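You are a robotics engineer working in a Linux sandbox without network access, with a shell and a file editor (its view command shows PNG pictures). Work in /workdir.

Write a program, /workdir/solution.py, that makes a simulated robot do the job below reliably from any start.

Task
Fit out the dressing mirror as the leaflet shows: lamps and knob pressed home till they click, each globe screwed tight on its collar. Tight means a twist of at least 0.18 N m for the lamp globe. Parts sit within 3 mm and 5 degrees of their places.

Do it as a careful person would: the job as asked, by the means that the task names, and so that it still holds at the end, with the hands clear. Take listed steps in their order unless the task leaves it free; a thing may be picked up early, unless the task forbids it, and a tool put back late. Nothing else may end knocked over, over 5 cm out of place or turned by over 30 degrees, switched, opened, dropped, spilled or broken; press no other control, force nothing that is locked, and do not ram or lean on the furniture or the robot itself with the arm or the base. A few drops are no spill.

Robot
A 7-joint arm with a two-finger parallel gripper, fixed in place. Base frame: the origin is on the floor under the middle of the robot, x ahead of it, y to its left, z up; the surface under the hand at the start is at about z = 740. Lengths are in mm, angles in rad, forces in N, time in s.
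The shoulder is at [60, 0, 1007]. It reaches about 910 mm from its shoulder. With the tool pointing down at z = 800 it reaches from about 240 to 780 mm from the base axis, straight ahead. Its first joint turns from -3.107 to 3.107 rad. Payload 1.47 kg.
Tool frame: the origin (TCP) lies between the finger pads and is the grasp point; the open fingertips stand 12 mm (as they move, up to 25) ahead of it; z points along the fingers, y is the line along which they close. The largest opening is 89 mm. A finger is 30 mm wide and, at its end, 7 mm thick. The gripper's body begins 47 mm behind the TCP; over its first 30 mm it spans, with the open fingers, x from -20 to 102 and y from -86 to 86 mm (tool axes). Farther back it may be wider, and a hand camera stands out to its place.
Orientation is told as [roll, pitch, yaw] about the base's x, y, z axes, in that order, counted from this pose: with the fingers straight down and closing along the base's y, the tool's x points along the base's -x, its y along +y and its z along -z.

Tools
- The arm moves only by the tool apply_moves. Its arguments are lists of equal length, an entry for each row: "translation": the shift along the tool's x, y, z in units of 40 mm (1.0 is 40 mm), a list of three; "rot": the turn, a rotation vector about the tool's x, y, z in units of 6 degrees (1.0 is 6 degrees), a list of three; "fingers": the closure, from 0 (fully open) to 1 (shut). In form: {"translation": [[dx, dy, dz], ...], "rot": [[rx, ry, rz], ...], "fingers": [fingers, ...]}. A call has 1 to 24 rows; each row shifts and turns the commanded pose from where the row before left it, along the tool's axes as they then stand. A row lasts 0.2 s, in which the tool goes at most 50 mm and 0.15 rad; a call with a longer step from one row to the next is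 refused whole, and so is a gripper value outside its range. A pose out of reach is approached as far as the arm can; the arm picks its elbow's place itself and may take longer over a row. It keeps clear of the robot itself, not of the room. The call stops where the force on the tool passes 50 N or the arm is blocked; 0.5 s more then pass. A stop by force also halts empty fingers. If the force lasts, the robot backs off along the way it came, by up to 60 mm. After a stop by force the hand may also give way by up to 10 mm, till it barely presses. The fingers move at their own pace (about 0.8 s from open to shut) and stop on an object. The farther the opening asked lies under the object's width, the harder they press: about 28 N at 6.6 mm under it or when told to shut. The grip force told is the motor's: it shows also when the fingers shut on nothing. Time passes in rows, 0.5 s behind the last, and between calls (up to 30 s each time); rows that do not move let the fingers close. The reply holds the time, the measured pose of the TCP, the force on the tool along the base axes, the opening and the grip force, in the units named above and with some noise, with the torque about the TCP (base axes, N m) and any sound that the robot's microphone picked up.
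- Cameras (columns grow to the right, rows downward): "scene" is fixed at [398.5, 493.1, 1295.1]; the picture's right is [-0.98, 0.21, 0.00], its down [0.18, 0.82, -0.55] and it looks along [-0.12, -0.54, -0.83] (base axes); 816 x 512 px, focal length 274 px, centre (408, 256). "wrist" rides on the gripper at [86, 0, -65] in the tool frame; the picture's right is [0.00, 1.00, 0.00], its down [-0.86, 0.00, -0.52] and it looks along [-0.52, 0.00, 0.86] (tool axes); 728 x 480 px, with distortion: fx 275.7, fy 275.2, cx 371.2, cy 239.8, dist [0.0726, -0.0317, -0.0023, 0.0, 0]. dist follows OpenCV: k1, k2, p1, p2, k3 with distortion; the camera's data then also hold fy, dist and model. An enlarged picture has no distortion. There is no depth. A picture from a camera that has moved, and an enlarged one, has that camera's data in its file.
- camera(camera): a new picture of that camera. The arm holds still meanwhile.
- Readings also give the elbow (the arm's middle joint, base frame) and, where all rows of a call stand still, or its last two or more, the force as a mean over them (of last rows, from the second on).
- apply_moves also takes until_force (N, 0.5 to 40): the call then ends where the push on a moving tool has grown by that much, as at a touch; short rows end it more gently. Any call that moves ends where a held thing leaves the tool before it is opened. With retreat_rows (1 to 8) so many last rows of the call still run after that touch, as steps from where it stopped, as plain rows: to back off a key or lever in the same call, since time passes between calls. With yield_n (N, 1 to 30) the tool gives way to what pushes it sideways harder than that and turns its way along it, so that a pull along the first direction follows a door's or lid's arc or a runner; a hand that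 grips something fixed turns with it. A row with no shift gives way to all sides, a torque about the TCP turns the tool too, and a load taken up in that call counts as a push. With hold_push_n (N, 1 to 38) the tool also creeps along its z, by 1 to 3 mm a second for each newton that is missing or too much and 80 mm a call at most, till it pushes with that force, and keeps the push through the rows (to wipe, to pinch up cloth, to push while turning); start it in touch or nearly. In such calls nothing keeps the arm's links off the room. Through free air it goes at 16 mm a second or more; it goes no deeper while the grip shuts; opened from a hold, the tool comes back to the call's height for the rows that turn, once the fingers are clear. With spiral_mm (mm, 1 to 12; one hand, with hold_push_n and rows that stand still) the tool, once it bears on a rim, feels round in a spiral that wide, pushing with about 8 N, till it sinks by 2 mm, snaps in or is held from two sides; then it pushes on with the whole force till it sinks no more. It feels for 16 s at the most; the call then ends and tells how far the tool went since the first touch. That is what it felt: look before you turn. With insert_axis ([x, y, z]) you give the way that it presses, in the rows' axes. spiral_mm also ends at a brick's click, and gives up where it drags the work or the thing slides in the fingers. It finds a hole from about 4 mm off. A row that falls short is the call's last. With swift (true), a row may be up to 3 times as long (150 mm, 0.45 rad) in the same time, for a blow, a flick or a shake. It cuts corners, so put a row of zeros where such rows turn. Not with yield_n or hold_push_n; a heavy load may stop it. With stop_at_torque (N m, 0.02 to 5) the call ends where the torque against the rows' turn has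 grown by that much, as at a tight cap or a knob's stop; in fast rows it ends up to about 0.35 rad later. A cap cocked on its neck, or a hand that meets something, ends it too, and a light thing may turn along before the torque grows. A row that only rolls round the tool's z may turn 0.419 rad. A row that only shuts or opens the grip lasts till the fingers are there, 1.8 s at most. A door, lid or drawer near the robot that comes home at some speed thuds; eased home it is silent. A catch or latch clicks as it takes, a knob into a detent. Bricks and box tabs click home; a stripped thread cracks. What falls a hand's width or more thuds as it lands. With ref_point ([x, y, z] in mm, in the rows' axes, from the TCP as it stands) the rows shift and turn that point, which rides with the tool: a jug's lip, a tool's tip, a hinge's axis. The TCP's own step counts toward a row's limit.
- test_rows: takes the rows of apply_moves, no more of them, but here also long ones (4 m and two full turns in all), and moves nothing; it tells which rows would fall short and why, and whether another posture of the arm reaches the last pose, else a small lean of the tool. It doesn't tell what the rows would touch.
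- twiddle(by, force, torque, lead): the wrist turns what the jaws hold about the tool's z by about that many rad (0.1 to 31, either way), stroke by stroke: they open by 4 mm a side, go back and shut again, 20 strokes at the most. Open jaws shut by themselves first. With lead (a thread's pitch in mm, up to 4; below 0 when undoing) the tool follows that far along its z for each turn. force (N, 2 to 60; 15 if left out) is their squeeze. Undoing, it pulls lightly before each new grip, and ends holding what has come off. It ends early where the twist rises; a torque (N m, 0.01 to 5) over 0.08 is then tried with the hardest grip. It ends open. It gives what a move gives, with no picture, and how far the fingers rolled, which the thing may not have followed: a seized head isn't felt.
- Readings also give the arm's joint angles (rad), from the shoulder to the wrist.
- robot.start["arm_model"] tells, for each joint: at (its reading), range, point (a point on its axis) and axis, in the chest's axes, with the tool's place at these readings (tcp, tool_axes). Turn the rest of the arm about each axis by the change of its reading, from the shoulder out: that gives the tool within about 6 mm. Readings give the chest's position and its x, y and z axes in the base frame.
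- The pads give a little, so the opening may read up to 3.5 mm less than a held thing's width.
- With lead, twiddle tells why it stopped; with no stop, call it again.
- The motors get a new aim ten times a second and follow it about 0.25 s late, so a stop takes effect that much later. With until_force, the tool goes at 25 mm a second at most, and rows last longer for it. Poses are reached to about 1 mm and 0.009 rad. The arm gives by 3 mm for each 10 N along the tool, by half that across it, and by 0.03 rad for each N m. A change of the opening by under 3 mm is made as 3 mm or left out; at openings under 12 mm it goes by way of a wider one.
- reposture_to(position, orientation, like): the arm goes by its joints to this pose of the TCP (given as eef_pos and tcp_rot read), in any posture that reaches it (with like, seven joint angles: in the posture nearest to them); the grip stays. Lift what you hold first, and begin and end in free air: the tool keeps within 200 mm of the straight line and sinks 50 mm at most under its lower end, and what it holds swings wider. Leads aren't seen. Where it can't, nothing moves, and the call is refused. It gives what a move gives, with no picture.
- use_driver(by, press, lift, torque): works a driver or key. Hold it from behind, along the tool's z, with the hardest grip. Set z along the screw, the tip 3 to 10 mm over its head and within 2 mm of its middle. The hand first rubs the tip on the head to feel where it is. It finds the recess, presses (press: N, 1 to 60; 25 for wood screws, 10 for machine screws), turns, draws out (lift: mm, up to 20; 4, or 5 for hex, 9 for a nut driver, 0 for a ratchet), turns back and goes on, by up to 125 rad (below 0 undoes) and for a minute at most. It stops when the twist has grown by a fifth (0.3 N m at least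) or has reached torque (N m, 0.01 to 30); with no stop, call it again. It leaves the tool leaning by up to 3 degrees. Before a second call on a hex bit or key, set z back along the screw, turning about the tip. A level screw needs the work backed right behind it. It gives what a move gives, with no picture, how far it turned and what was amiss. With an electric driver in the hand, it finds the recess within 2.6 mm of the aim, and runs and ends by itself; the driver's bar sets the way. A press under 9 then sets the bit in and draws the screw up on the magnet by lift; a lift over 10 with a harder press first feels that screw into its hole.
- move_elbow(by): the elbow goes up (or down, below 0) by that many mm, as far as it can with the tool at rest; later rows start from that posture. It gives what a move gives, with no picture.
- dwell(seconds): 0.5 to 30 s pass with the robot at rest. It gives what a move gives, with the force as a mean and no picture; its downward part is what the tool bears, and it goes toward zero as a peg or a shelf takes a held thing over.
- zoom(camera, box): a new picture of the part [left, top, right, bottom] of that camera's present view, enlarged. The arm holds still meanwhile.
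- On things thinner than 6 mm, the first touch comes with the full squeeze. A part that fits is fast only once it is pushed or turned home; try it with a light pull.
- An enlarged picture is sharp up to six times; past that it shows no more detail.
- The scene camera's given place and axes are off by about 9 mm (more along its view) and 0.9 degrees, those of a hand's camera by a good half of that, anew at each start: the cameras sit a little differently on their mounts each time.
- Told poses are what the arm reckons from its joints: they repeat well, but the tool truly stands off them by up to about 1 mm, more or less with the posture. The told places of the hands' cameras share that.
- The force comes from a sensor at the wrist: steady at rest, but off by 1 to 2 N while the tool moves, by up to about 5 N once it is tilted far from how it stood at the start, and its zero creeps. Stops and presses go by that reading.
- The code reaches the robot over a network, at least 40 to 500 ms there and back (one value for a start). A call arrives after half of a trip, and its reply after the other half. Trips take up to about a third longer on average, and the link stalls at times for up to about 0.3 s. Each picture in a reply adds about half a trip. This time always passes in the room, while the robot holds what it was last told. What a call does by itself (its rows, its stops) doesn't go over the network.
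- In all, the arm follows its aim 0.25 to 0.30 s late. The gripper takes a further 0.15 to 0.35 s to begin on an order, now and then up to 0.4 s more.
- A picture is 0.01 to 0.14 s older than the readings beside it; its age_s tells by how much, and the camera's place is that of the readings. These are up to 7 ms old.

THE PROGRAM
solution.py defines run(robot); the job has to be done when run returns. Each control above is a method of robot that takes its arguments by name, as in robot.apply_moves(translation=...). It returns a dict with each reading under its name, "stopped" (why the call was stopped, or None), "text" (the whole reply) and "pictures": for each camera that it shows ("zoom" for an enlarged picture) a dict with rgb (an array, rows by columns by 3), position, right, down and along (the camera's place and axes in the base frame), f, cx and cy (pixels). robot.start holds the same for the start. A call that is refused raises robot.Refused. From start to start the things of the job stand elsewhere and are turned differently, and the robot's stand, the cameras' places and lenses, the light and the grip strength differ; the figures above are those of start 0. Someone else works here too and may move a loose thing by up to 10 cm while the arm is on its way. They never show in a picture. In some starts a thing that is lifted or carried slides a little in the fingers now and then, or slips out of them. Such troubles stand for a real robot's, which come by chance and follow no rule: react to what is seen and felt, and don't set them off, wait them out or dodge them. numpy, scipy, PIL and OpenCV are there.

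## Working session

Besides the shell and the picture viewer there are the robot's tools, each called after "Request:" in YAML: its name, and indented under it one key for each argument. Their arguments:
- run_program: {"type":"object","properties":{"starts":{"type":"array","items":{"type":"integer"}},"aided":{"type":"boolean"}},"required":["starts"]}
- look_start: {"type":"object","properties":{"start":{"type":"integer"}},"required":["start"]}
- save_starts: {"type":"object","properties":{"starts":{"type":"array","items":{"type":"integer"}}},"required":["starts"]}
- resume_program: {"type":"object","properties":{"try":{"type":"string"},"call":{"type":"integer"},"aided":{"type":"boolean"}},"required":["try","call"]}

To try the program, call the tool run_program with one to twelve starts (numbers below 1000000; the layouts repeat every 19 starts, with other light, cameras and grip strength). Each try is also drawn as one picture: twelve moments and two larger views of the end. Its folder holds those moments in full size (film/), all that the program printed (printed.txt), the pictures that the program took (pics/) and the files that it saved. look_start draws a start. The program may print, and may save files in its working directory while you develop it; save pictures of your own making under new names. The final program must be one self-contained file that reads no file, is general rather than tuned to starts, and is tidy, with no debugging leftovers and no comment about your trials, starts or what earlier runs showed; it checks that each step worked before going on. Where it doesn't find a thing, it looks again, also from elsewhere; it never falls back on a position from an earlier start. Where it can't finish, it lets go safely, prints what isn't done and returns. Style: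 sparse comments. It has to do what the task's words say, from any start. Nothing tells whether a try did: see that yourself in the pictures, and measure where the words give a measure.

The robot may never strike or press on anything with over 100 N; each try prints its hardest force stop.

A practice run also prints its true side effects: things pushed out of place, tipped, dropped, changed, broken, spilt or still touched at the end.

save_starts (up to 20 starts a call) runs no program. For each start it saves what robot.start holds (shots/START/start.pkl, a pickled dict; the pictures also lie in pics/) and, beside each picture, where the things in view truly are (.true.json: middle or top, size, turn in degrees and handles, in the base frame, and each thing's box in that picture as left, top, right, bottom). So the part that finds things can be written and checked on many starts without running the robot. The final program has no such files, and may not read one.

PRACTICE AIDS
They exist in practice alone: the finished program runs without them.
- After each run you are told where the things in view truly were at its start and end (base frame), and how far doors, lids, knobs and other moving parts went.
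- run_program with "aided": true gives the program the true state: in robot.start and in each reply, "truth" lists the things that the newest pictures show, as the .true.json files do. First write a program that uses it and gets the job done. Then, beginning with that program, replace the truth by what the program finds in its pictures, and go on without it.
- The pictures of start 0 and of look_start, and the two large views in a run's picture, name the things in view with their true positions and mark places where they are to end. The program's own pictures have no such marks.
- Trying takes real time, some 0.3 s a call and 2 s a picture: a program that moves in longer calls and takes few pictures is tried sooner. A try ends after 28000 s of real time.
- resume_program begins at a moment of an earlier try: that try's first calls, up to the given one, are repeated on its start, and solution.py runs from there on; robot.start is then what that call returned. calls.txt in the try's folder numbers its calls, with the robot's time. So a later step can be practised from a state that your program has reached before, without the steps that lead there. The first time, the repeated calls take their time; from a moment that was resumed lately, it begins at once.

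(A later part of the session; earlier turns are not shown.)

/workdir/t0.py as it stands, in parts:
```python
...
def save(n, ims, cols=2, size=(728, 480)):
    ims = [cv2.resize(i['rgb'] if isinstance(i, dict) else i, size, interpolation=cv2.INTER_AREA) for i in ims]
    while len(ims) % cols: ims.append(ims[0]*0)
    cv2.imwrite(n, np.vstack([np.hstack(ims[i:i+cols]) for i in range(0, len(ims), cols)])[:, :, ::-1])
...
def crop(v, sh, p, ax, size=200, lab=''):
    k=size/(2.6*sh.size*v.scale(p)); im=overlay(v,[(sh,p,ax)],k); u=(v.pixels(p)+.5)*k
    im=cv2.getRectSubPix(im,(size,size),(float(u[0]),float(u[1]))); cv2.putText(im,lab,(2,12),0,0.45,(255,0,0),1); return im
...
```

```bash
cd /workdir && cat src/i_job.py
```

```text
# ---------------------------------------------------------------- the job

STEPS = (("collar", range(6)), ("warm", range(4)), ("daylight", (4, 5)), ("globe", range(6)), ("knob", (SHAFT,)))
SURVEY = ((-70, 220), (-70, 470), (170, 440), (170, 220), (200, 0), (170, -220), (170, -440), (-70, -470), (-70, -220))
BETWEEN = ((30, 300), (-130, 330), (30, 520), (30, -300), (-130, -330), (30, -520))
OUTSKIRTS = ((-150, 0), (-130, 330), (30, 680), (330, 330), (330, -330), (30, -680), (-130, -330))
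SEARCHES = ((((0, 0),) + SURVEY, 0.75), (OUTSKIRTS, 0.75), (((30, 60), (-30, -60)) + SURVEY, 0))
ENGAGED = {"collar": 9.0, "warm": 4.5, "daylight": 4.5, "globe": 2.3, "knob": 4.0}
HEADROOM = {"collar": 42.0, "warm": 42.0, "daylight": 42.0, "globe": 60.0, "knob": 42.0}
TIGHT = 0.3
FIRMEST = 46.0


class Stuck(Exception):
    """The job cannot go on."""


class Job:
    def __init__(self, robot):
        self.robot, self.arm, self.world = robot, Arm(robot), World()
        self.held = None
        self.strayed = None
        self.balks = self.doubts = 0

    # ---- moving and looking

    def carried(self):
        """The held part in the base frame."""
        return Part(self.held.kind, self.arm.p + self.arm.R @ self.held.p, self.arm.R @ self.held.axis)

    def excess(self):
        """A function that tells how deep the hand and its load would lie in their surroundings at a pose."""
        around = skyline(self.world, 18)
        points = np.vstack([fingers(self.arm.width), BODY]
                           + ([self.held.shape.skin(self.held.p, self.held.axis, 40)] if self.held else []))
        return lambda p, R: around.depth(p + points @ R.T)

    def go(self, p, R=None, **options):
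        if self.arm.move(p, R, **options) or norm(self.arm.p - p) > 4:
            raise Setback("the hand did not get where it was sent")

    def travel(self, p, R):
        """Up, across in free air, and straight down to a pose."""
        arm, excess = self.arm, self.excess()
        if norm(p - arm.p) < 70 and norm(rotvec(arm.R.T @ R)) < 0.4 and p[2] > arm.p[2] - 10 and excess(p, R) < 15:
            return self.go(p, R)
        if excess(*arm.aim) > -22 and arm.move(lifted(*arm.aim, excess)):
            raise Setback("the hand was stopped as it rose")
        above = lifted(p, R, excess)
        arm.fly(above, R, lambda p, R: excess(p, R) < -10)
        if norm(above - p) > 0:
            self.go(p)

    def snap(self, *balls):
        """An enlarged wrist picture that takes in some (centre, radius) balls, blind where the fingers show."""
        arm, corners = self.arm, []
        for centre, size in balls:
            x = ((centre - arm.p) @ arm.R - CAMERA) @ CAMERA_AXES
            corners += [PICTURE / 2 + FOCAL * (x[:2] + way * size * norm(x) / x[2]) / x[2] for way in (-1, 1)]
        low, high = np.min(corners, 0), np.max(corners, 0)
        size = PICTURE * np.clip(((high - low) / PICTURE).max(), 1 / 5, 1 / 1.3)
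        corner = np.clip((low + high - size) / 2, 0, PICTURE - size)
        reply = self.robot.zoom(camera="wrist", box=[int(c) for c in np.r_[corner, corner + size]])
        view = View(reply["pictures"]["zoom"], arm.mount)
        for finger in np.split(fingers(arm.width), 2):
            view.blind |= hull(view.blind.shape, view.pixels(arm.p + finger @ arm.R.T))
        if self.held:
            load = self.carried()
            view.blind |= hull(view.blind.shape, view.pixels(load.shape.skin(load.p, load.axis, 7)))
        debug_view(self, view, reply)  #DEBUG
        return view

    def look(self, p, distance, size, side=0.0, lean=0.0):
        """A picture of the things round p, from as near the wished side and lean as the arm can manage."""
        excess, poses = self.excess(), []
        for turned, leant in grid(np.arange(-3, 5) * math.pi / 4, [0, 0.25, 0.5]):
            pose = viewpoint(p, distance, bearing(p) + side + turned, lean + leant)
            poses.append((strain(*pose, (0,)) + 0.7 * abs(turned) + 3 * leant + max(excess(*pose) + 20, 0), pose))
        for cost, pose in sorted(poses, key=lambda option: option[0])[:3]:
            if cost < 30:
                try:
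                    self.travel(*pose)
                    return [self.snap((p, size))]
                except Setback:
                    self.check_hold()
        return []

    # ---- finding things

    def fit_frame(self, views, mount=None):
        world = self.world
        for reach in (20, 6):
            sightings = sight_sockets(views, world.frame, [world.mark(i) for i in range(SHAFT)], reach)
            if len({tuple(xy) for _, xy, _, _ in sightings}) < 4:
                return False
            world.frame, misses = adjust(world.frame, sightings, mount)
        note("frame", world.frame.centre, world.frame.yaw / DEG, self.arm.mount, len(misses), np.percentile(misses, [50, 80, 100]))  #DEBUG
        return np.percentile(misses, 80) < 1.2

    def find_frame(self):
        """Spots the frame, first with the scene camera, and gives a wrist picture of it."""
        world = self.world
        yaws = np.arange(0, 360, 3) * DEG if world.frame is None else world.frame.yaw + np.arange(-60, 61, 3) * DEG
        frame, quality = spot_frame(View(self.robot.camera(camera="scene")["pictures"]["scene"]), yaws)
        places = [frame.centre] if quality > 0.15 else [world.frame.centre] if world.frame else []
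        for place in places + [at_height(SHOULDER + 550 * flat(bearing(self.arm.p) + a), DECK) for a in (0, 0.6, -0.6, 1.2, -1.2)]:
            for view in self.look(place, 310, 170):
                frame, quality = spot_frame(view, yaws)
                if quality > 0.2:
                    world.frame = frame
                    return [view]
        raise Stuck("the mirror frame is not to be seen")

    def refind_frame(self):
        for _ in range(3):
            if self.fit_frame(self.find_frame() + self.look(self.world.frame.centre, 290, 170, lean=0.4)):
                return
        raise Stuck("the sockets are not to be seen")

    def sweep(self, spots):
        frame = self.world.frame
        ahead = frame.yaw + round(wrap(bearing(frame.centre) - frame.yaw) / (math.pi / 2)) * math.pi / 2
        places = [Slab(frame.centre, ahead).point(xy, TABLE) for xy in spots]
        return [view for p in places for view in self.look(p, 330, 175, wrap(ahead - bearing(p)) / 2)]

    def get_bearings(self):
        """Finds the frame, calibrates the wrist camera on its sockets and surveys the table."""
        world = self.world
        for _ in range(3):
            views = self.find_frame()
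            for side, lean in ((-1.5, 0), (1.5, 0), (0, 0.6)):
                views += self.look(world.frame.centre, 290, 160, side, lean)
            views += self.sweep(SURVEY)
            self.fit_frame(views, self.arm.mount)
            world.chart(views)
            socket = min((world.seat(i, RIM) for i in range(SHAFT)), key=lambda p: abs(radius(p) - 580))
            near = [view for side, lean in ((0, 0.6), (-1.5, -0.3), (0, -0.3), (1.5, -0.3))
                    for view in self.look(socket, 175, 55, side, lean)]
            if self.fit_frame(views + near, self.arm.mount):
                self.restock(views)
                if any(len(world.stock(kind)) < len(numbers) for kind, numbers in STEPS):
                    self.restock(self.sweep(BETWEEN) + views)
                return
        raise Stuck("the camera cannot be calibrated on the sockets")

    def restock(self, views, on_frame=False):
        """Brings the list of loose parts up to date with what the pictures show."""
        world, known = self.world, []
        for part in world.parts:
            if best_views(world, views, part.p, 2 * part.shape.size):
                again = resettle(world, views, part)
                if again is None or again.score < CREDIBLE:
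                    note("gone", part.kind, part.p, again and again.score)  #DEBUG
                    continue
                part.p, part.axis, part.score = again.p, again.axis, again.score
            known.append(part)

        def allowed(p):
            return world.may_hold(p) and (on_frame or not world.frame.covers(p)) and any(shows(v, p, 30) for v in views)

        world.parts = find_parts(world, views, allowed, known)
        debug_stock(self, views, known)  #DEBUG

    def probe(self, kind, number):
        """Looks from three sides for a part that has come to rest on a seat, and tells whether there is one."""
        world, p = self.world, self.world.seat(number, SEATED[kind] + 8)
        views = [view for side in (0, 1.5, -1.5) for view in self.look(p, 210, 60, side, 0.45)]
        part = settle(world, views, kind, p, 14) if len(views) > 1 else None
        note("PROBE", part, part and part.score)  #DEBUG
        if part is None or part.score < CREDIBLE:
            return False
        world.parts = [x for x in world.parts if not x.overlaps(part)] + [part]
        return True

    def search(self, kind, number):
        """The loose parts of a kind; looks where one strayed, and ever wider while there is none."""
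        world = self.world
        if self.strayed is not None:
            place, self.strayed = at_height(self.strayed, BOARD), None
            if world.frame.covers(place, 120):
                self.refind_frame()
            self.restock(self.look(place, 300, 160) + self.look(place, 280, 150, lean=0.45), on_frame=True)
            if norm(world.seat(number, BOARD) - place) < 60 and not any(world.frame.covers(x.p) for x in world.stock(kind)):
                self.probe(kind, number)
        for spots, sure in SEARCHES:
            if any(part.score > sure for part in world.stock(kind)):
                break
            self.refind_frame()
            self.restock(self.sweep(spots), on_frame=True)
        if not world.stock(kind):
            raise Stuck(f"no loose {kind} is to be found")
        return world.stock(kind)

    def effort(self, part):
        """The cost of taking a part; one that lies on the frame is in the way and goes first."""
        grasp = plan_grasp(self.world, part)
        doubt = 3 * len(part.failed) + 100 * max(0.9 - part.score, 0)
        return (grasp.cost if grasp else 60) + doubt - 20 * self.world.frame.covers(part.p)

    # ---- taking and holding

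    def drag(self, part):
        """Drags a hemmed-in part into the open with a light touch from above."""
        arm, drag = self.arm, plan_drag(self.world, part)
        part.failed += (DOWN,)
        if drag:
            p, R, shift = drag
            arm.grip(0)
            self.travel(p + HOVER * UP, R)
            self.strayed = part.p + shift / 2
            if not arm.move(p + 3 * UP, step=3, until_force=5):
                arm.move(p - 4 * UP, step=0.5, until_force=3)
                note("DRAG", part, shift, math.asin(R[2, 0]) / DEG, arm.p - p, arm.force, bool(arm.stopped))  #DEBUG
                arm.move(arm.aim[0] - UP)
                note("   ", arm.p - p, arm.force)  #DEBUG
                arm.move(arm.aim[0] + shift, step=2, until_force=8)
                note("   ", arm.p - p, arm.force, bool(arm.stopped))  #DEBUG
            self.go(arm.aim[0] + HOVER * UP)

    def line_up(self, part, views):
        """Hovers over a part, looks at it once more and gives the way to take it, or None."""
        world, arm = self.world, self.arm
        grasp = plan_grasp(world, part)
        for looks in range(4):
            if grasp is None:
                break
            arm.grip(grasp.opening + 8)
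            self.travel(grasp.above(HOVER), grasp.R)
            if looks == 3:
                break
            views = [*views[:1], self.snap((part.p, 36))]
            again = resettle(world, views, part)
            debug_fit(self, views[-1], again, "hover")  #DEBUG
            if again is None or likeness(views[-1:], part.kind, again.p, again.axis) < 0.4:
                part.failed += (grasp.R,)
                raise Setback(f"the {part.kind} does not show under the hand")
            part.p, part.axis = again.p, again.axis
            before, grasp = grasp, plan_grasp(world, part, grasp.R)
            if grasp and norm(rotvec(before.R.T @ grasp.R)) < 0.3:
                break
        return grasp

    def grasp(self, part, views=()):
        """Shuts the fingers on a part."""
        world, arm = self.world, self.arm
        grasp = self.line_up(part, views)
        if grasp is None:
            self.drag(part)
            raise Setback(f"there is no room to take the {part.kind}")
        note("grasp", part.kind, part.p, tilt(part.axis) / DEG, "cost", grasp.cost, "pitch", math.asin(grasp.R[2, 0]) / DEG, grasp.width, grasp.opening, (part.p - grasp.p) @ grasp.R)  #DEBUG
        part.failed += (grasp.R,)
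        self.go(grasp.above(HOVER - 10), grasp.R, opening=grasp.opening)
        if arm.move(grasp.p, step=3, until_force=5):
            note("touch", arm.p - grasp.p)  #DEBUG
            if arm.p[2] > grasp.p[2] + 2:
                raise Setback(f"the fingers met something beside the {part.kind}")
            arm.move(arm.p + 0.7 * UP)
        arm.grip(0)
        note("shut", arm.width, arm.last["wrist_force"])  #DEBUG
        if not (40 if part.kind == "globe" else 12) < arm.width < grasp.width + 3:
            arm.grip(grasp.opening)
            if part.kind == "globe":
                world.parts.remove(part)
                self.strayed = part.p
            raise Setback(f"the fingers missed the {part.kind}")
        self.held = Part(part.kind, (part.p - arm.p) @ arm.R * [1, 0, 1], part.axis @ arm.R)
        return grasp

    def pick(self, part):
        world, arm = self.world, self.arm
        others = [x for x in world.parts if x is not part]
        views = self.look(part.p, 225, 80)
        if part.failed:
            views += self.look(part.p, 200, 70, 1.5 * (-1) ** len(part.failed), 0.4)
        self.restock(views)
        twins = [x for x in world.parts if x.kind == part.kind and x not in others]
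        if not twins:
            self.strayed = part.p
            raise Setback(f"the {part.kind} is not where it was")
        part = min(twins, key=lambda x: norm(x.p - part.p))
        grasp = self.grasp(part, views)
        if world.frame.covers(part.p) and arm.move(grasp.above(8), step=1.5, until_force=5) and arm.width > 10:
            self.let_go()
            raise Setback(f"that {part.kind} is fast on the frame")
        world.parts.remove(part)
        self.go(grasp.above(HOVER), step=15)
        if arm.width < grasp.width - 3.5:
            self.gauge(self.snap((self.carried().p, 34)))

    def check_hold(self):
        if self.held and (self.arm.width < 10 or self.arm.stopped):
            self.arm.grip(0)
        if self.held and self.arm.width < 10:
            kind, self.strayed, self.held = self.held.kind, self.carried().p, None
            raise Setback(f"the {kind} slipped from the fingers")

    def gauge(self, view):
        """Measures how the held part lies in the fingers: near the pose it should have, else in any pose."""
        self.check_hold()
        arm, held, view = self.arm, self.held, copy.copy(view)
        view.blind = np.zeros_like(view.blind)
        crosswise = held.kind in LAMPS and arm.width < 19
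        if crosswise:
            held.axis = unit(held.axis * [1, 0, 1])
        load = self.carried()

        def swung(angles):
            return [turn(arm.R[:, 1] * angle * DEG) @ load.axis for angle in angles]

        anyhow = [swung(range(a, a + 60, 8)) for a in range(0, 360, 60)] if crosswise else [EVERY_WAY]
        least, (fair, sure) = 0.6, (1.1, 1.35) if held.kind in LAMPS else (0.6, 0.85)
        for fans, reach in (([swung((0, -12, 12, -25, 25))], 7), (anyhow, 16)):
            guesses = [guess for axes in fans for guess in guess_poses(view, load.shape, load.p, axes, reach, 3)]
            fits = [fit([view], load.shape, p, axis, True, 0.05) for p, axis in [(load.p, load.axis)] + guesses]
            scores = [support([view], load.shape, *pose) / USUAL_SUPPORT[load.kind] for pose in fits]
            p, axis = fits[int(np.argmax(scores + np.eye(len(fits))[0] * 0.08))]
            debug_fit(self, view, Part(load.kind, p, axis, max(scores)), "held")  #DEBUG
            note("held", (p - arm.p) @ arm.R - held.p, upright_pitch(held.axis) / DEG, upright_pitch(axis @ arm.R) / DEG, (axis @ arm.R)[1] / DEG, sorted(scores)[-4:])  #DEBUG
            if max(scores) > least:
                held.p, held.axis = (p - arm.p) @ arm.R, axis @ arm.R
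            if max(scores) > sure:
                break
            least = max(max(scores) + 0.2, fair)
        if held.kind == "collar" and held.axis[2] > 0:
            held.axis = -held.axis

    def let_go(self):
        self.arm.grip(self.arm.width + 11)
        self.held = None

    def lay_down(self):
        """Lays the held part on a free spot, so that it can be taken in a better way."""
        world, arm, before = self.world, self.arm, None
        for _ in range(4):
            pose = plan_laying(world, self.held, arm.width, arm.p, before)
            if pose is None:
                raise Setback("there is no free spot within reach")
            p, R = pose
            if before is not None and norm(rotvec(before[1].T @ R)) < 0.3 and norm(before[0] - p) < 25:
                break
            self.travel(p + HOVER * UP, R)
            self.gauge(self.snap((self.carried().p, 34)))
            before = pose
        self.travel(p + 30 * UP, R)
        stopped = arm.move(p - 0.7 * UP, step=2.5, until_force=4)
        self.check_hold()
        note("lay", stopped, arm.p - p, self.carried(), math.asin(R[2, 0]) / DEG)  #DEBUG
        if stopped and arm.p[2] > p[2] + 2.5:
            self.restock(self.look(self.carried().p * [1, 1, 0] + BOARD * UP, 260, 110))
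            raise Setback("the spot is not free")
        world.parts.append(self.carried())
        self.let_go()
        self.go(arm.aim[0] + HOVER * UP)

    # ---- fitting

    def sight_seat(self, view, number):
        """The middle of a seat as the picture shows it."""
        shape, z = self.world.mark(number)
        expected = self.world.seat(number, z)
        guesses = [expected] + [p for _, p in scan(view, shape, expected, UP, 7)]
        places = [fit([view], shape, p, UP, height=5)[0] for p in guesses]
        score, p = max(((support([view], shape, p, UP), p) for p in places), key=lambda found: found[0])
        note("seat", p - expected, score)  #DEBUG
        debug_fit(self, view, (shape, p, UP), "seat")  #DEBUG
        if score < 0.33 or norm(p - expected) > 2:
            self.refind_frame()
            if norm(self.world.seat(number, z) - expected) > 1.5:
                raise Setback("the frame has moved")
        return p if score > 0.33 and norm(p - expected) < 3.5 else expected

    def peer(self, seat, R):
        """Hovers with the load over a seat, drawn back till both show in one picture."""
        arm, held = self.arm, self.held
        p = seat + (held.shape.below(UP) + HEADROOM[held.kind]) * UP - R @ held.p
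        back = -np.cross(UP, R[:, 1])

        def elevations(points):
            return np.arctan2(points[:, 0] - CAMERA[0], points[:, 2] - CAMERA[2])

        screen = elevations(np.vstack([fingers(arm.width), held.shape.skin(held.p, held.axis, 7)])).max()
        while elevations((seat + circle(15, 0, 12)[0] - p) @ R).min() < screen and len(postures(p + 5 * back, R)[0]):
            p = p + 5 * back
        self.travel(p + max(self.excess()(p, R), 0) * UP, R)
        return self.snap((self.carried().p, held.shape.size + 7), (seat, 24))

    def insert(self, number):
        """Lowers the held part onto its seat; gives the seat's middle, or None if it has to be laid down first."""
        world, arm, held = self.world, self.arm, self.held
        entry = (SHAFT_TOP if number == SHAFT else RIM) + held.shape.below(UP)
        seat, R = world.seat(number, RIM), None
        for attempt in range(3):
            pose = plan_seating(world, held, arm.width, at_height(seat, SEATED[held.kind]), R)
            if pose is None:
                return None
            R, view = pose[1], self.peer(seat, pose[1])
            self.gauge(view)
            if regrasps(held.kind, held.axis, 7):
                return None
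            seat = self.sight_seat(view, number)
            p, R = plan_seating(world, held, arm.width, at_height(seat, SEATED[held.kind]), R) or (None, None)
            room = 0 if p is None else entry - (p + R @ held.p)[2]
            if room < 3.5:
                return None
            self.travel(p + (room + HEADROOM[held.kind] - 7) * UP, R)
            arm.sounds = ""
            if not arm.move(p + (room + 3) * UP, step=5, until_force=6):
                arm.move(p, step=1.2, until_force=7)
            engaged = entry - min(ENGAGED[held.kind], room - 1)
            note("insert", held.kind, number, "room", room, "depth", entry - self.carried().p[2], "off", (arm.p - p)[:2], arm.last["wrist_force"], bool(arm.last["stopped"]), arm.sounds)  #DEBUG
            if engaged < self.carried().p[2] < entry + 4 and arm.width > 10:
                arm.move(p, step=0.4, wobble=1.2, until_force=10)
                note("  wobble depth", entry - self.carried().p[2], "off", (arm.p - p)[:2], bool(arm.last["stopped"]), arm.sounds)  #DEBUG
            if engaged < self.carried().p[2] < entry + 4 and arm.width > 10 and attempt:
                arm.move(arm.aim[0], hold_push_n=9, spiral_mm=3, insert_axis=(-UP @ arm.R).tolist())
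                note("  spiral depth", entry - self.carried().p[2], "off", (arm.p - p)[:2], arm.last["stopped"], arm.sounds)  #DEBUG
            self.check_hold()
            if self.carried().p[2] < engaged:
                return (seat + at_height(self.carried().p, seat[2])) / 2
            blocked = self.carried().p[2] > entry + 4
            self.go(arm.aim[0] + 30 * UP)
            if blocked and self.probe(held.kind, number):
                return None
        raise Setback(f"the {held.kind} does not go onto its seat")

    def inspect(self, kind, seat, high=3.5):
        """Checks, from several sides if need be, that a part stands upright on a seat and not too high."""
        goal = at_height(seat, SEATED[kind])
        shape, origin = RING if kind == "collar" else SHAPES[kind], goal
        if kind in LAMPS:
            shape, origin = LIT_SOCKET, at_height(seat, RIM)
        for side in (None, 1.5, -1.5):
            for view in [self.snap((goal, 36))] if side is None else self.look(goal, 190, 45, side, 0.5):
                score, rise, shift = max((support([view], shape, origin + [*shift, rise], UP) - 0.03 * norm(shift), rise, tuple(shift))
                                         for rise in np.arange(-3, 14) for shift in np.vstack([[0, 0], 0.7 * CORNERS]))
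                note("inspect", kind, score / USUAL_SUPPORT[kind], rise, shift)  #DEBUG
                debug_fit(self, view, (shape, origin + [*shift, rise], UP), "insp")  #DEBUG
                if score > (1.05 if kind in LAMPS else 0.62) * USUAL_SUPPORT[kind] and rise < high:
                    return True
        return False

    def press(self, kind, seat):
        """Presses a lamp or the knob with the shut fingertips until it clicks."""
        arm = self.arm
        p = at_height(seat, SEATED[kind] + SHAPES[kind].profile[:, 1].max() + tip(0))
        arm.grip(0)
        excess = self.excess()
        R = min((hand(bearing(p) + side) for side in np.arange(12) * 30 * DEG),
                key=lambda R: strain(p, R) + abs(R[:, 1] @ flat(bearing(p))) + excess(p + 15 * UP, R) / 10)
        self.travel(p + 15 * UP, R)
        self.go(p + 4 * UP, step=5, until_force=10)
        zero, load, touch = arm.force, np.zeros(3), arm.aim[0]
        while "snap" not in arm.sounds and load[2] < FIRMEST and arm.p[2] > p[2] - 3 and not arm.stopped:
            # The arm yields outward under load, so the push slants inward and gives way to any side force.
            push = -UP - 0.4 * flat(bearing(p))
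            if load[2] < 2:
                push, touch = -UP, arm.aim[0]
            depth = np.clip((FIRMEST + 2 - load[2]) / 3, 0.7, 3)
            arm.move(arm.aim[0] + depth * push + 0.4 * at_height(load, 0), step=1.5, until_force=25)
            load = arm.force - zero
            note("  push", arm.aim[0] - p, arm.p - p, load, arm.sounds)  #DEBUG
        note("press", "%.0f" % load[2], arm.sounds, arm.stopped)  #DEBUG
        arm.move(touch, step=2.5)
        arm.move(p + HOVER * UP)
        return "snap" in arm.sounds

    def screw(self, globe):
        """Turns a globe that rests on a socket's thread until it is tight."""
        arm, seat = self.arm, globe.p
        if not self.held:
            self.grasp(globe)
        p = at_height(seat, self.carried().p[2] + tip(arm.width) - 8)
        self.held = None
        if norm((arm.p - seat)[:2]) > 1.5 or tilt(-arm.R[:, 2]) > 3 * DEG:
            arm.grip(arm.width + 14)
            self.go(p, hand(heading(arm.R[:, 0])), step=10)
        for _ in range(3):
            reply = arm.read(self.robot.twiddle(by=25, force=15, torque=TIGHT, lead=2))
            note("twiddle", arm.p - seat, arm.width, {k: reply.get(k) for k in ("stopped", "fingers rolled", "strokes")}, arm.sounds)  #DEBUG
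            if reply["stopped"]:
                break
        arm.aim = arm.p, arm.R
        arm.grip(66)
        arm.move(arm.aim[0] + 55 * UP)
        return "torque" in str(reply["stopped"])

    def secure(self, part):
        """Makes a part that stands on its seat fast and tells whether it is."""
        arm, kind, seat = self.arm, part.kind, part.p
        if kind == "globe":
            return self.screw(part) and self.inspect(kind, seat)
        if self.held:
            self.let_go()
            arm.move(arm.aim[0] + (HOVER + 8) * UP)
        if kind == "collar":
            return self.inspect(kind, seat)
        return "snap" in arm.sounds or (self.inspect(kind, seat, 12) and self.press(kind, seat))

    def place(self, kind, number):
        """Gets a part onto a seat, taking it anew as often as need be, and gives it as it stands there."""
        world = self.world
        for _ in range(5):
            self.check_hold()
            if not self.held:
                parts, seat = self.search(kind, number), world.seat(number, SEATED[kind])
                for part in parts if self.doubts < 3 else []:
                    if norm((part.p - seat)[:2]) < 3 and part.p[2] < seat[2] + 8 and tilt(part.axis) < 10 * DEG:
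                        part.p, part.axis = seat, UP
                        return part
                self.pick(min(parts, key=self.effort))
                self.balks = self.doubts = 0
            self.balks += 1
            seat = None if self.balks > 2 or regrasps(kind, self.held.axis, 7) else self.insert(number)
            if seat is not None:
                world.parts.append(Part(kind, at_height(seat, SEATED[kind]), UP))
                return world.parts[-1]
            self.lay_down()
        raise Setback(f"the {kind} does not sit well in the hand")

    def install(self, kind, number):
        world = self.world
        self.arm.sounds, self.doubts = "", 0
        for _ in range(12):
            try:
                part = self.place(kind, number)
                self.strayed, self.doubts = part.p, self.doubts + 1
                if not self.secure(part):
                    raise Setback(f"the {kind} is not home")
                self.strayed = None
                world.parts.remove(part)
                return world.fitted[number].append(kind)
            except (Setback, self.robot.Refused) as trouble:
                print(f"Trying again: {trouble}")
                note("TROUBLE", trouble)  #DEBUG
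                debug_trouble(self)  #DEBUG
        raise Stuck(f"the {kind} could not be fitted")

    def withdraw(self):
        arm = self.arm
        try:
            self.check_hold()
            if self.held:
                self.lay_down()
        except (Setback, self.robot.Refused):
            if self.held:
                arm.move(at_height(arm.p, BOARD), step=4, until_force=4)
                self.let_go()
        arm.move(arm.aim[0] + max(self.excess()(*arm.aim) + 100, 0) * UP)

    def undone(self):
        return [f"{kind} on {'the shaft' if number == SHAFT else f'socket {number + 1}'}"
                for kind, numbers in STEPS for number in numbers if kind not in self.world.fitted[number]]


def run(robot):
    job = Job(robot)
    try:
        if not debug_resume(job):  #DEBUG
            job.get_bearings()  #DEDENT
        for kind, numbers in STEPS:
            for number in numbers:
                if debug_skip(job, kind, number): continue  #DEBUG
                job.install(kind, number)
    except (Stuck, Setback, robot.Refused) as trouble:
        print(f"Stopping: {trouble}")
    finally: debug_end(job)  #DEBUG
    job.withdraw()
    print("Not done: " + ", ".join(job.undone()) if job.undone() else "The mirror is fitted out.")
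```

```bash
cd /workdir && python3 - <<'E'
from PIL import Image, ImageDraw
import glob
names=['598_zoom','600_zoom','603_zoom','610_scene','612_zoom','614_zoom','616_zoom','618_zoom','620_zoom']
W,H=520,340
o=Image.new('RGB',(W*3,H*3))
for i,n in enumerate(names):
    im=Image.open(f'runs/049_start110/pics/{n}.png').convert('RGB').resize((W,H))
    ImageDraw.Draw(im).text((5,5),n,fill=(255,0,0))
    o.paste(im,(i%3*W,i//3*H))
o.save('my/o.png')
E
for n in 600_zoom 603_zoom 612_zoom; do cat runs/049_start110/pics/$n.json | tr -d ' \n'; echo; done; ls runs/049_start110/pics | grep scene | grep png
```

```text
{"position":[624.2,78.4,981.2],"right":[0.1339,-0.991,-0.002],"down":[-0.9412,-0.1277,0.313],"along":[-0.3104,-0.0401,-0.9497],"f":621.0,"cx":375.0,"cy":437.1,"age_s":0.123}
{"position":[635.4,158.9,888.2],"right":[0.9898,-0.1421,0.0017],"down":[-0.1256,-0.869,0.4786],"along":[-0.0665,-0.474,-0.8781],"f":1025.6,"cx":395.5,"cy":170.0,"age_s":0.094}
{"position":[434.6,446.9,1077.1],"right":[0.7657,-0.6432,0.0013],"down":[-0.6111,-0.7269,0.3134],"along":[-0.2006,-0.2407,-0.9496],"f":406.7,"cx":373.9,"cy":340.4,"age_s":0.101}
000_scene.png
001_scene.png
539_scene.png
610_scene.png
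718_scene.png
```

View /workdir/my/o.png

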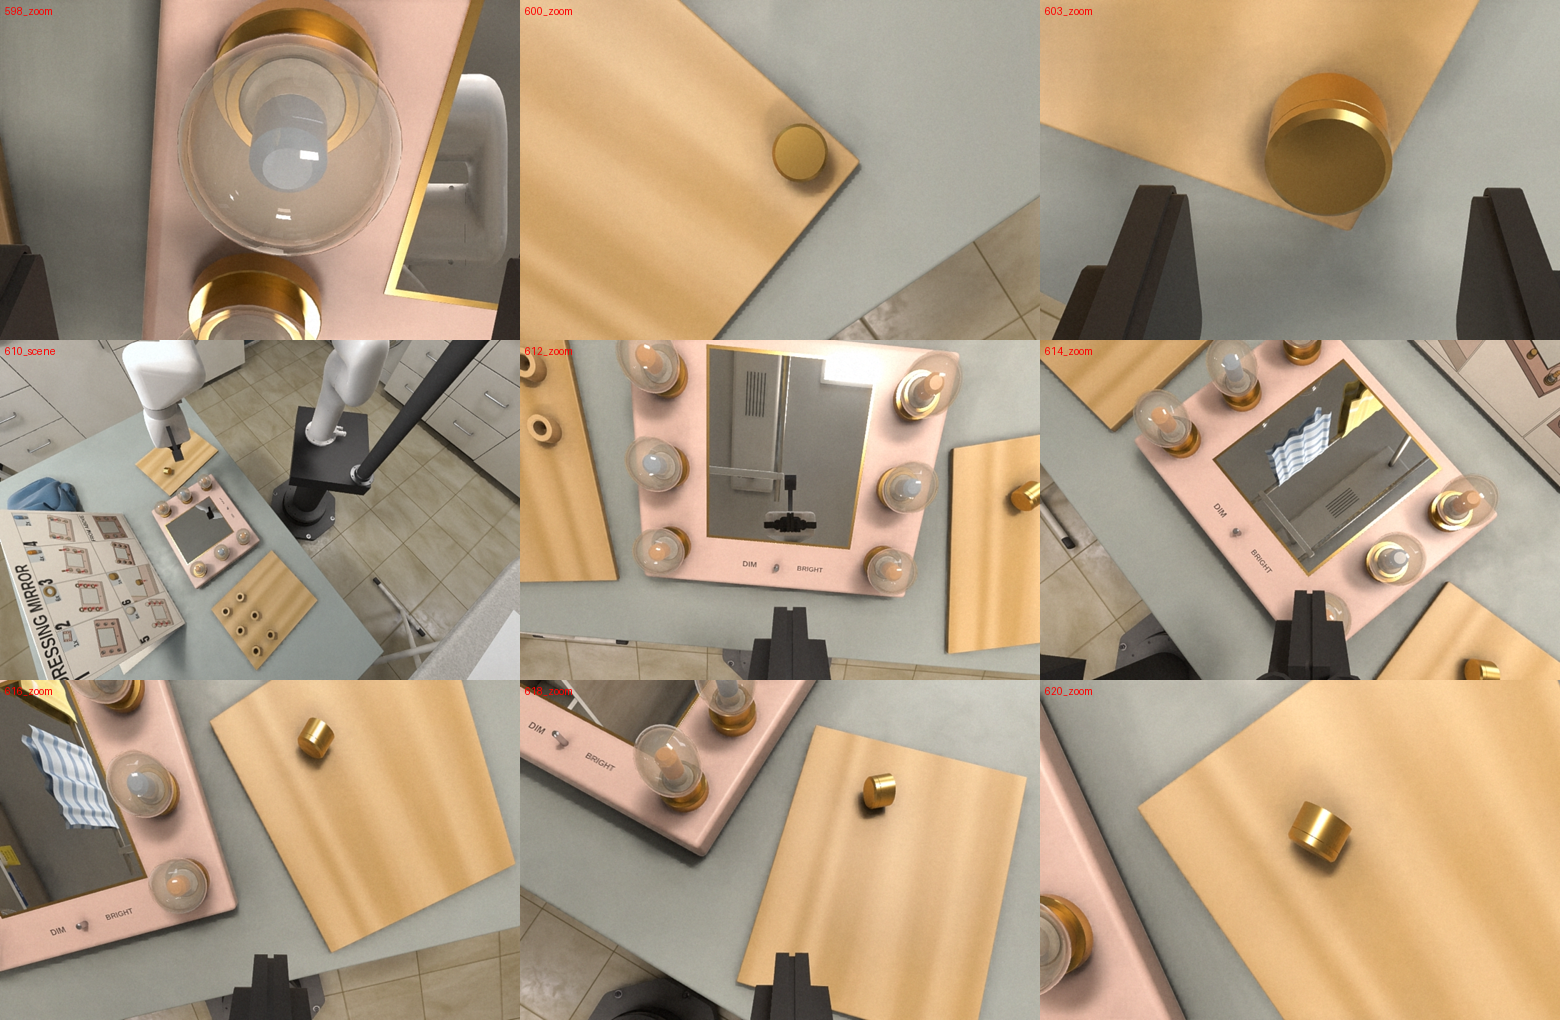

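```bash
cd /workdir && python3 - <<'E'
from PIL import Image, ImageDraw
import glob
names=['624_zoom','630_zoom','636_zoom','640_zoom','646_zoom','653_zoom','657_zoom','663_zoom','670_zoom','674_zoom','680_zoom','686_zoom','690_zoom','696_zoom','702_zoom','707_zoom','717_zoom','718_scene','720_zoom','726_zoom','731_zoom','738_zoom','741_zoom','748_zoom','754_zoom']
W,H=330,216
o=Image.new('RGB',(W*5,H*5))
for i,n in enumerate(names):
    im=Image.open(f'runs/049_start110/pics/{n}.png').convert('RGB').resize((W,H))
    ImageDraw.Draw(im).text((5,5),n,fill=(255,0,0))
    o.paste(im,(i%5*W,i//5*H))
o.save('my/o.png')
o=Image.new('RGB',(1200,1000))
for i,n in enumerate(['000_scene','539_scene','610_scene','718_scene']):
    im=Image.open(f'runs/049_start110/pics/{n}.png').convert('RGB').crop((160,120,520,420)).resize((600,500),Image.LANCZOS)
    ImageDraw.Draw(im).text((5,5),n,fill=(255,0,0))
    o.paste(im,(i%2*600,i//2*500))
o.save('my/o2.png')
E
```

```text
(no output)
```

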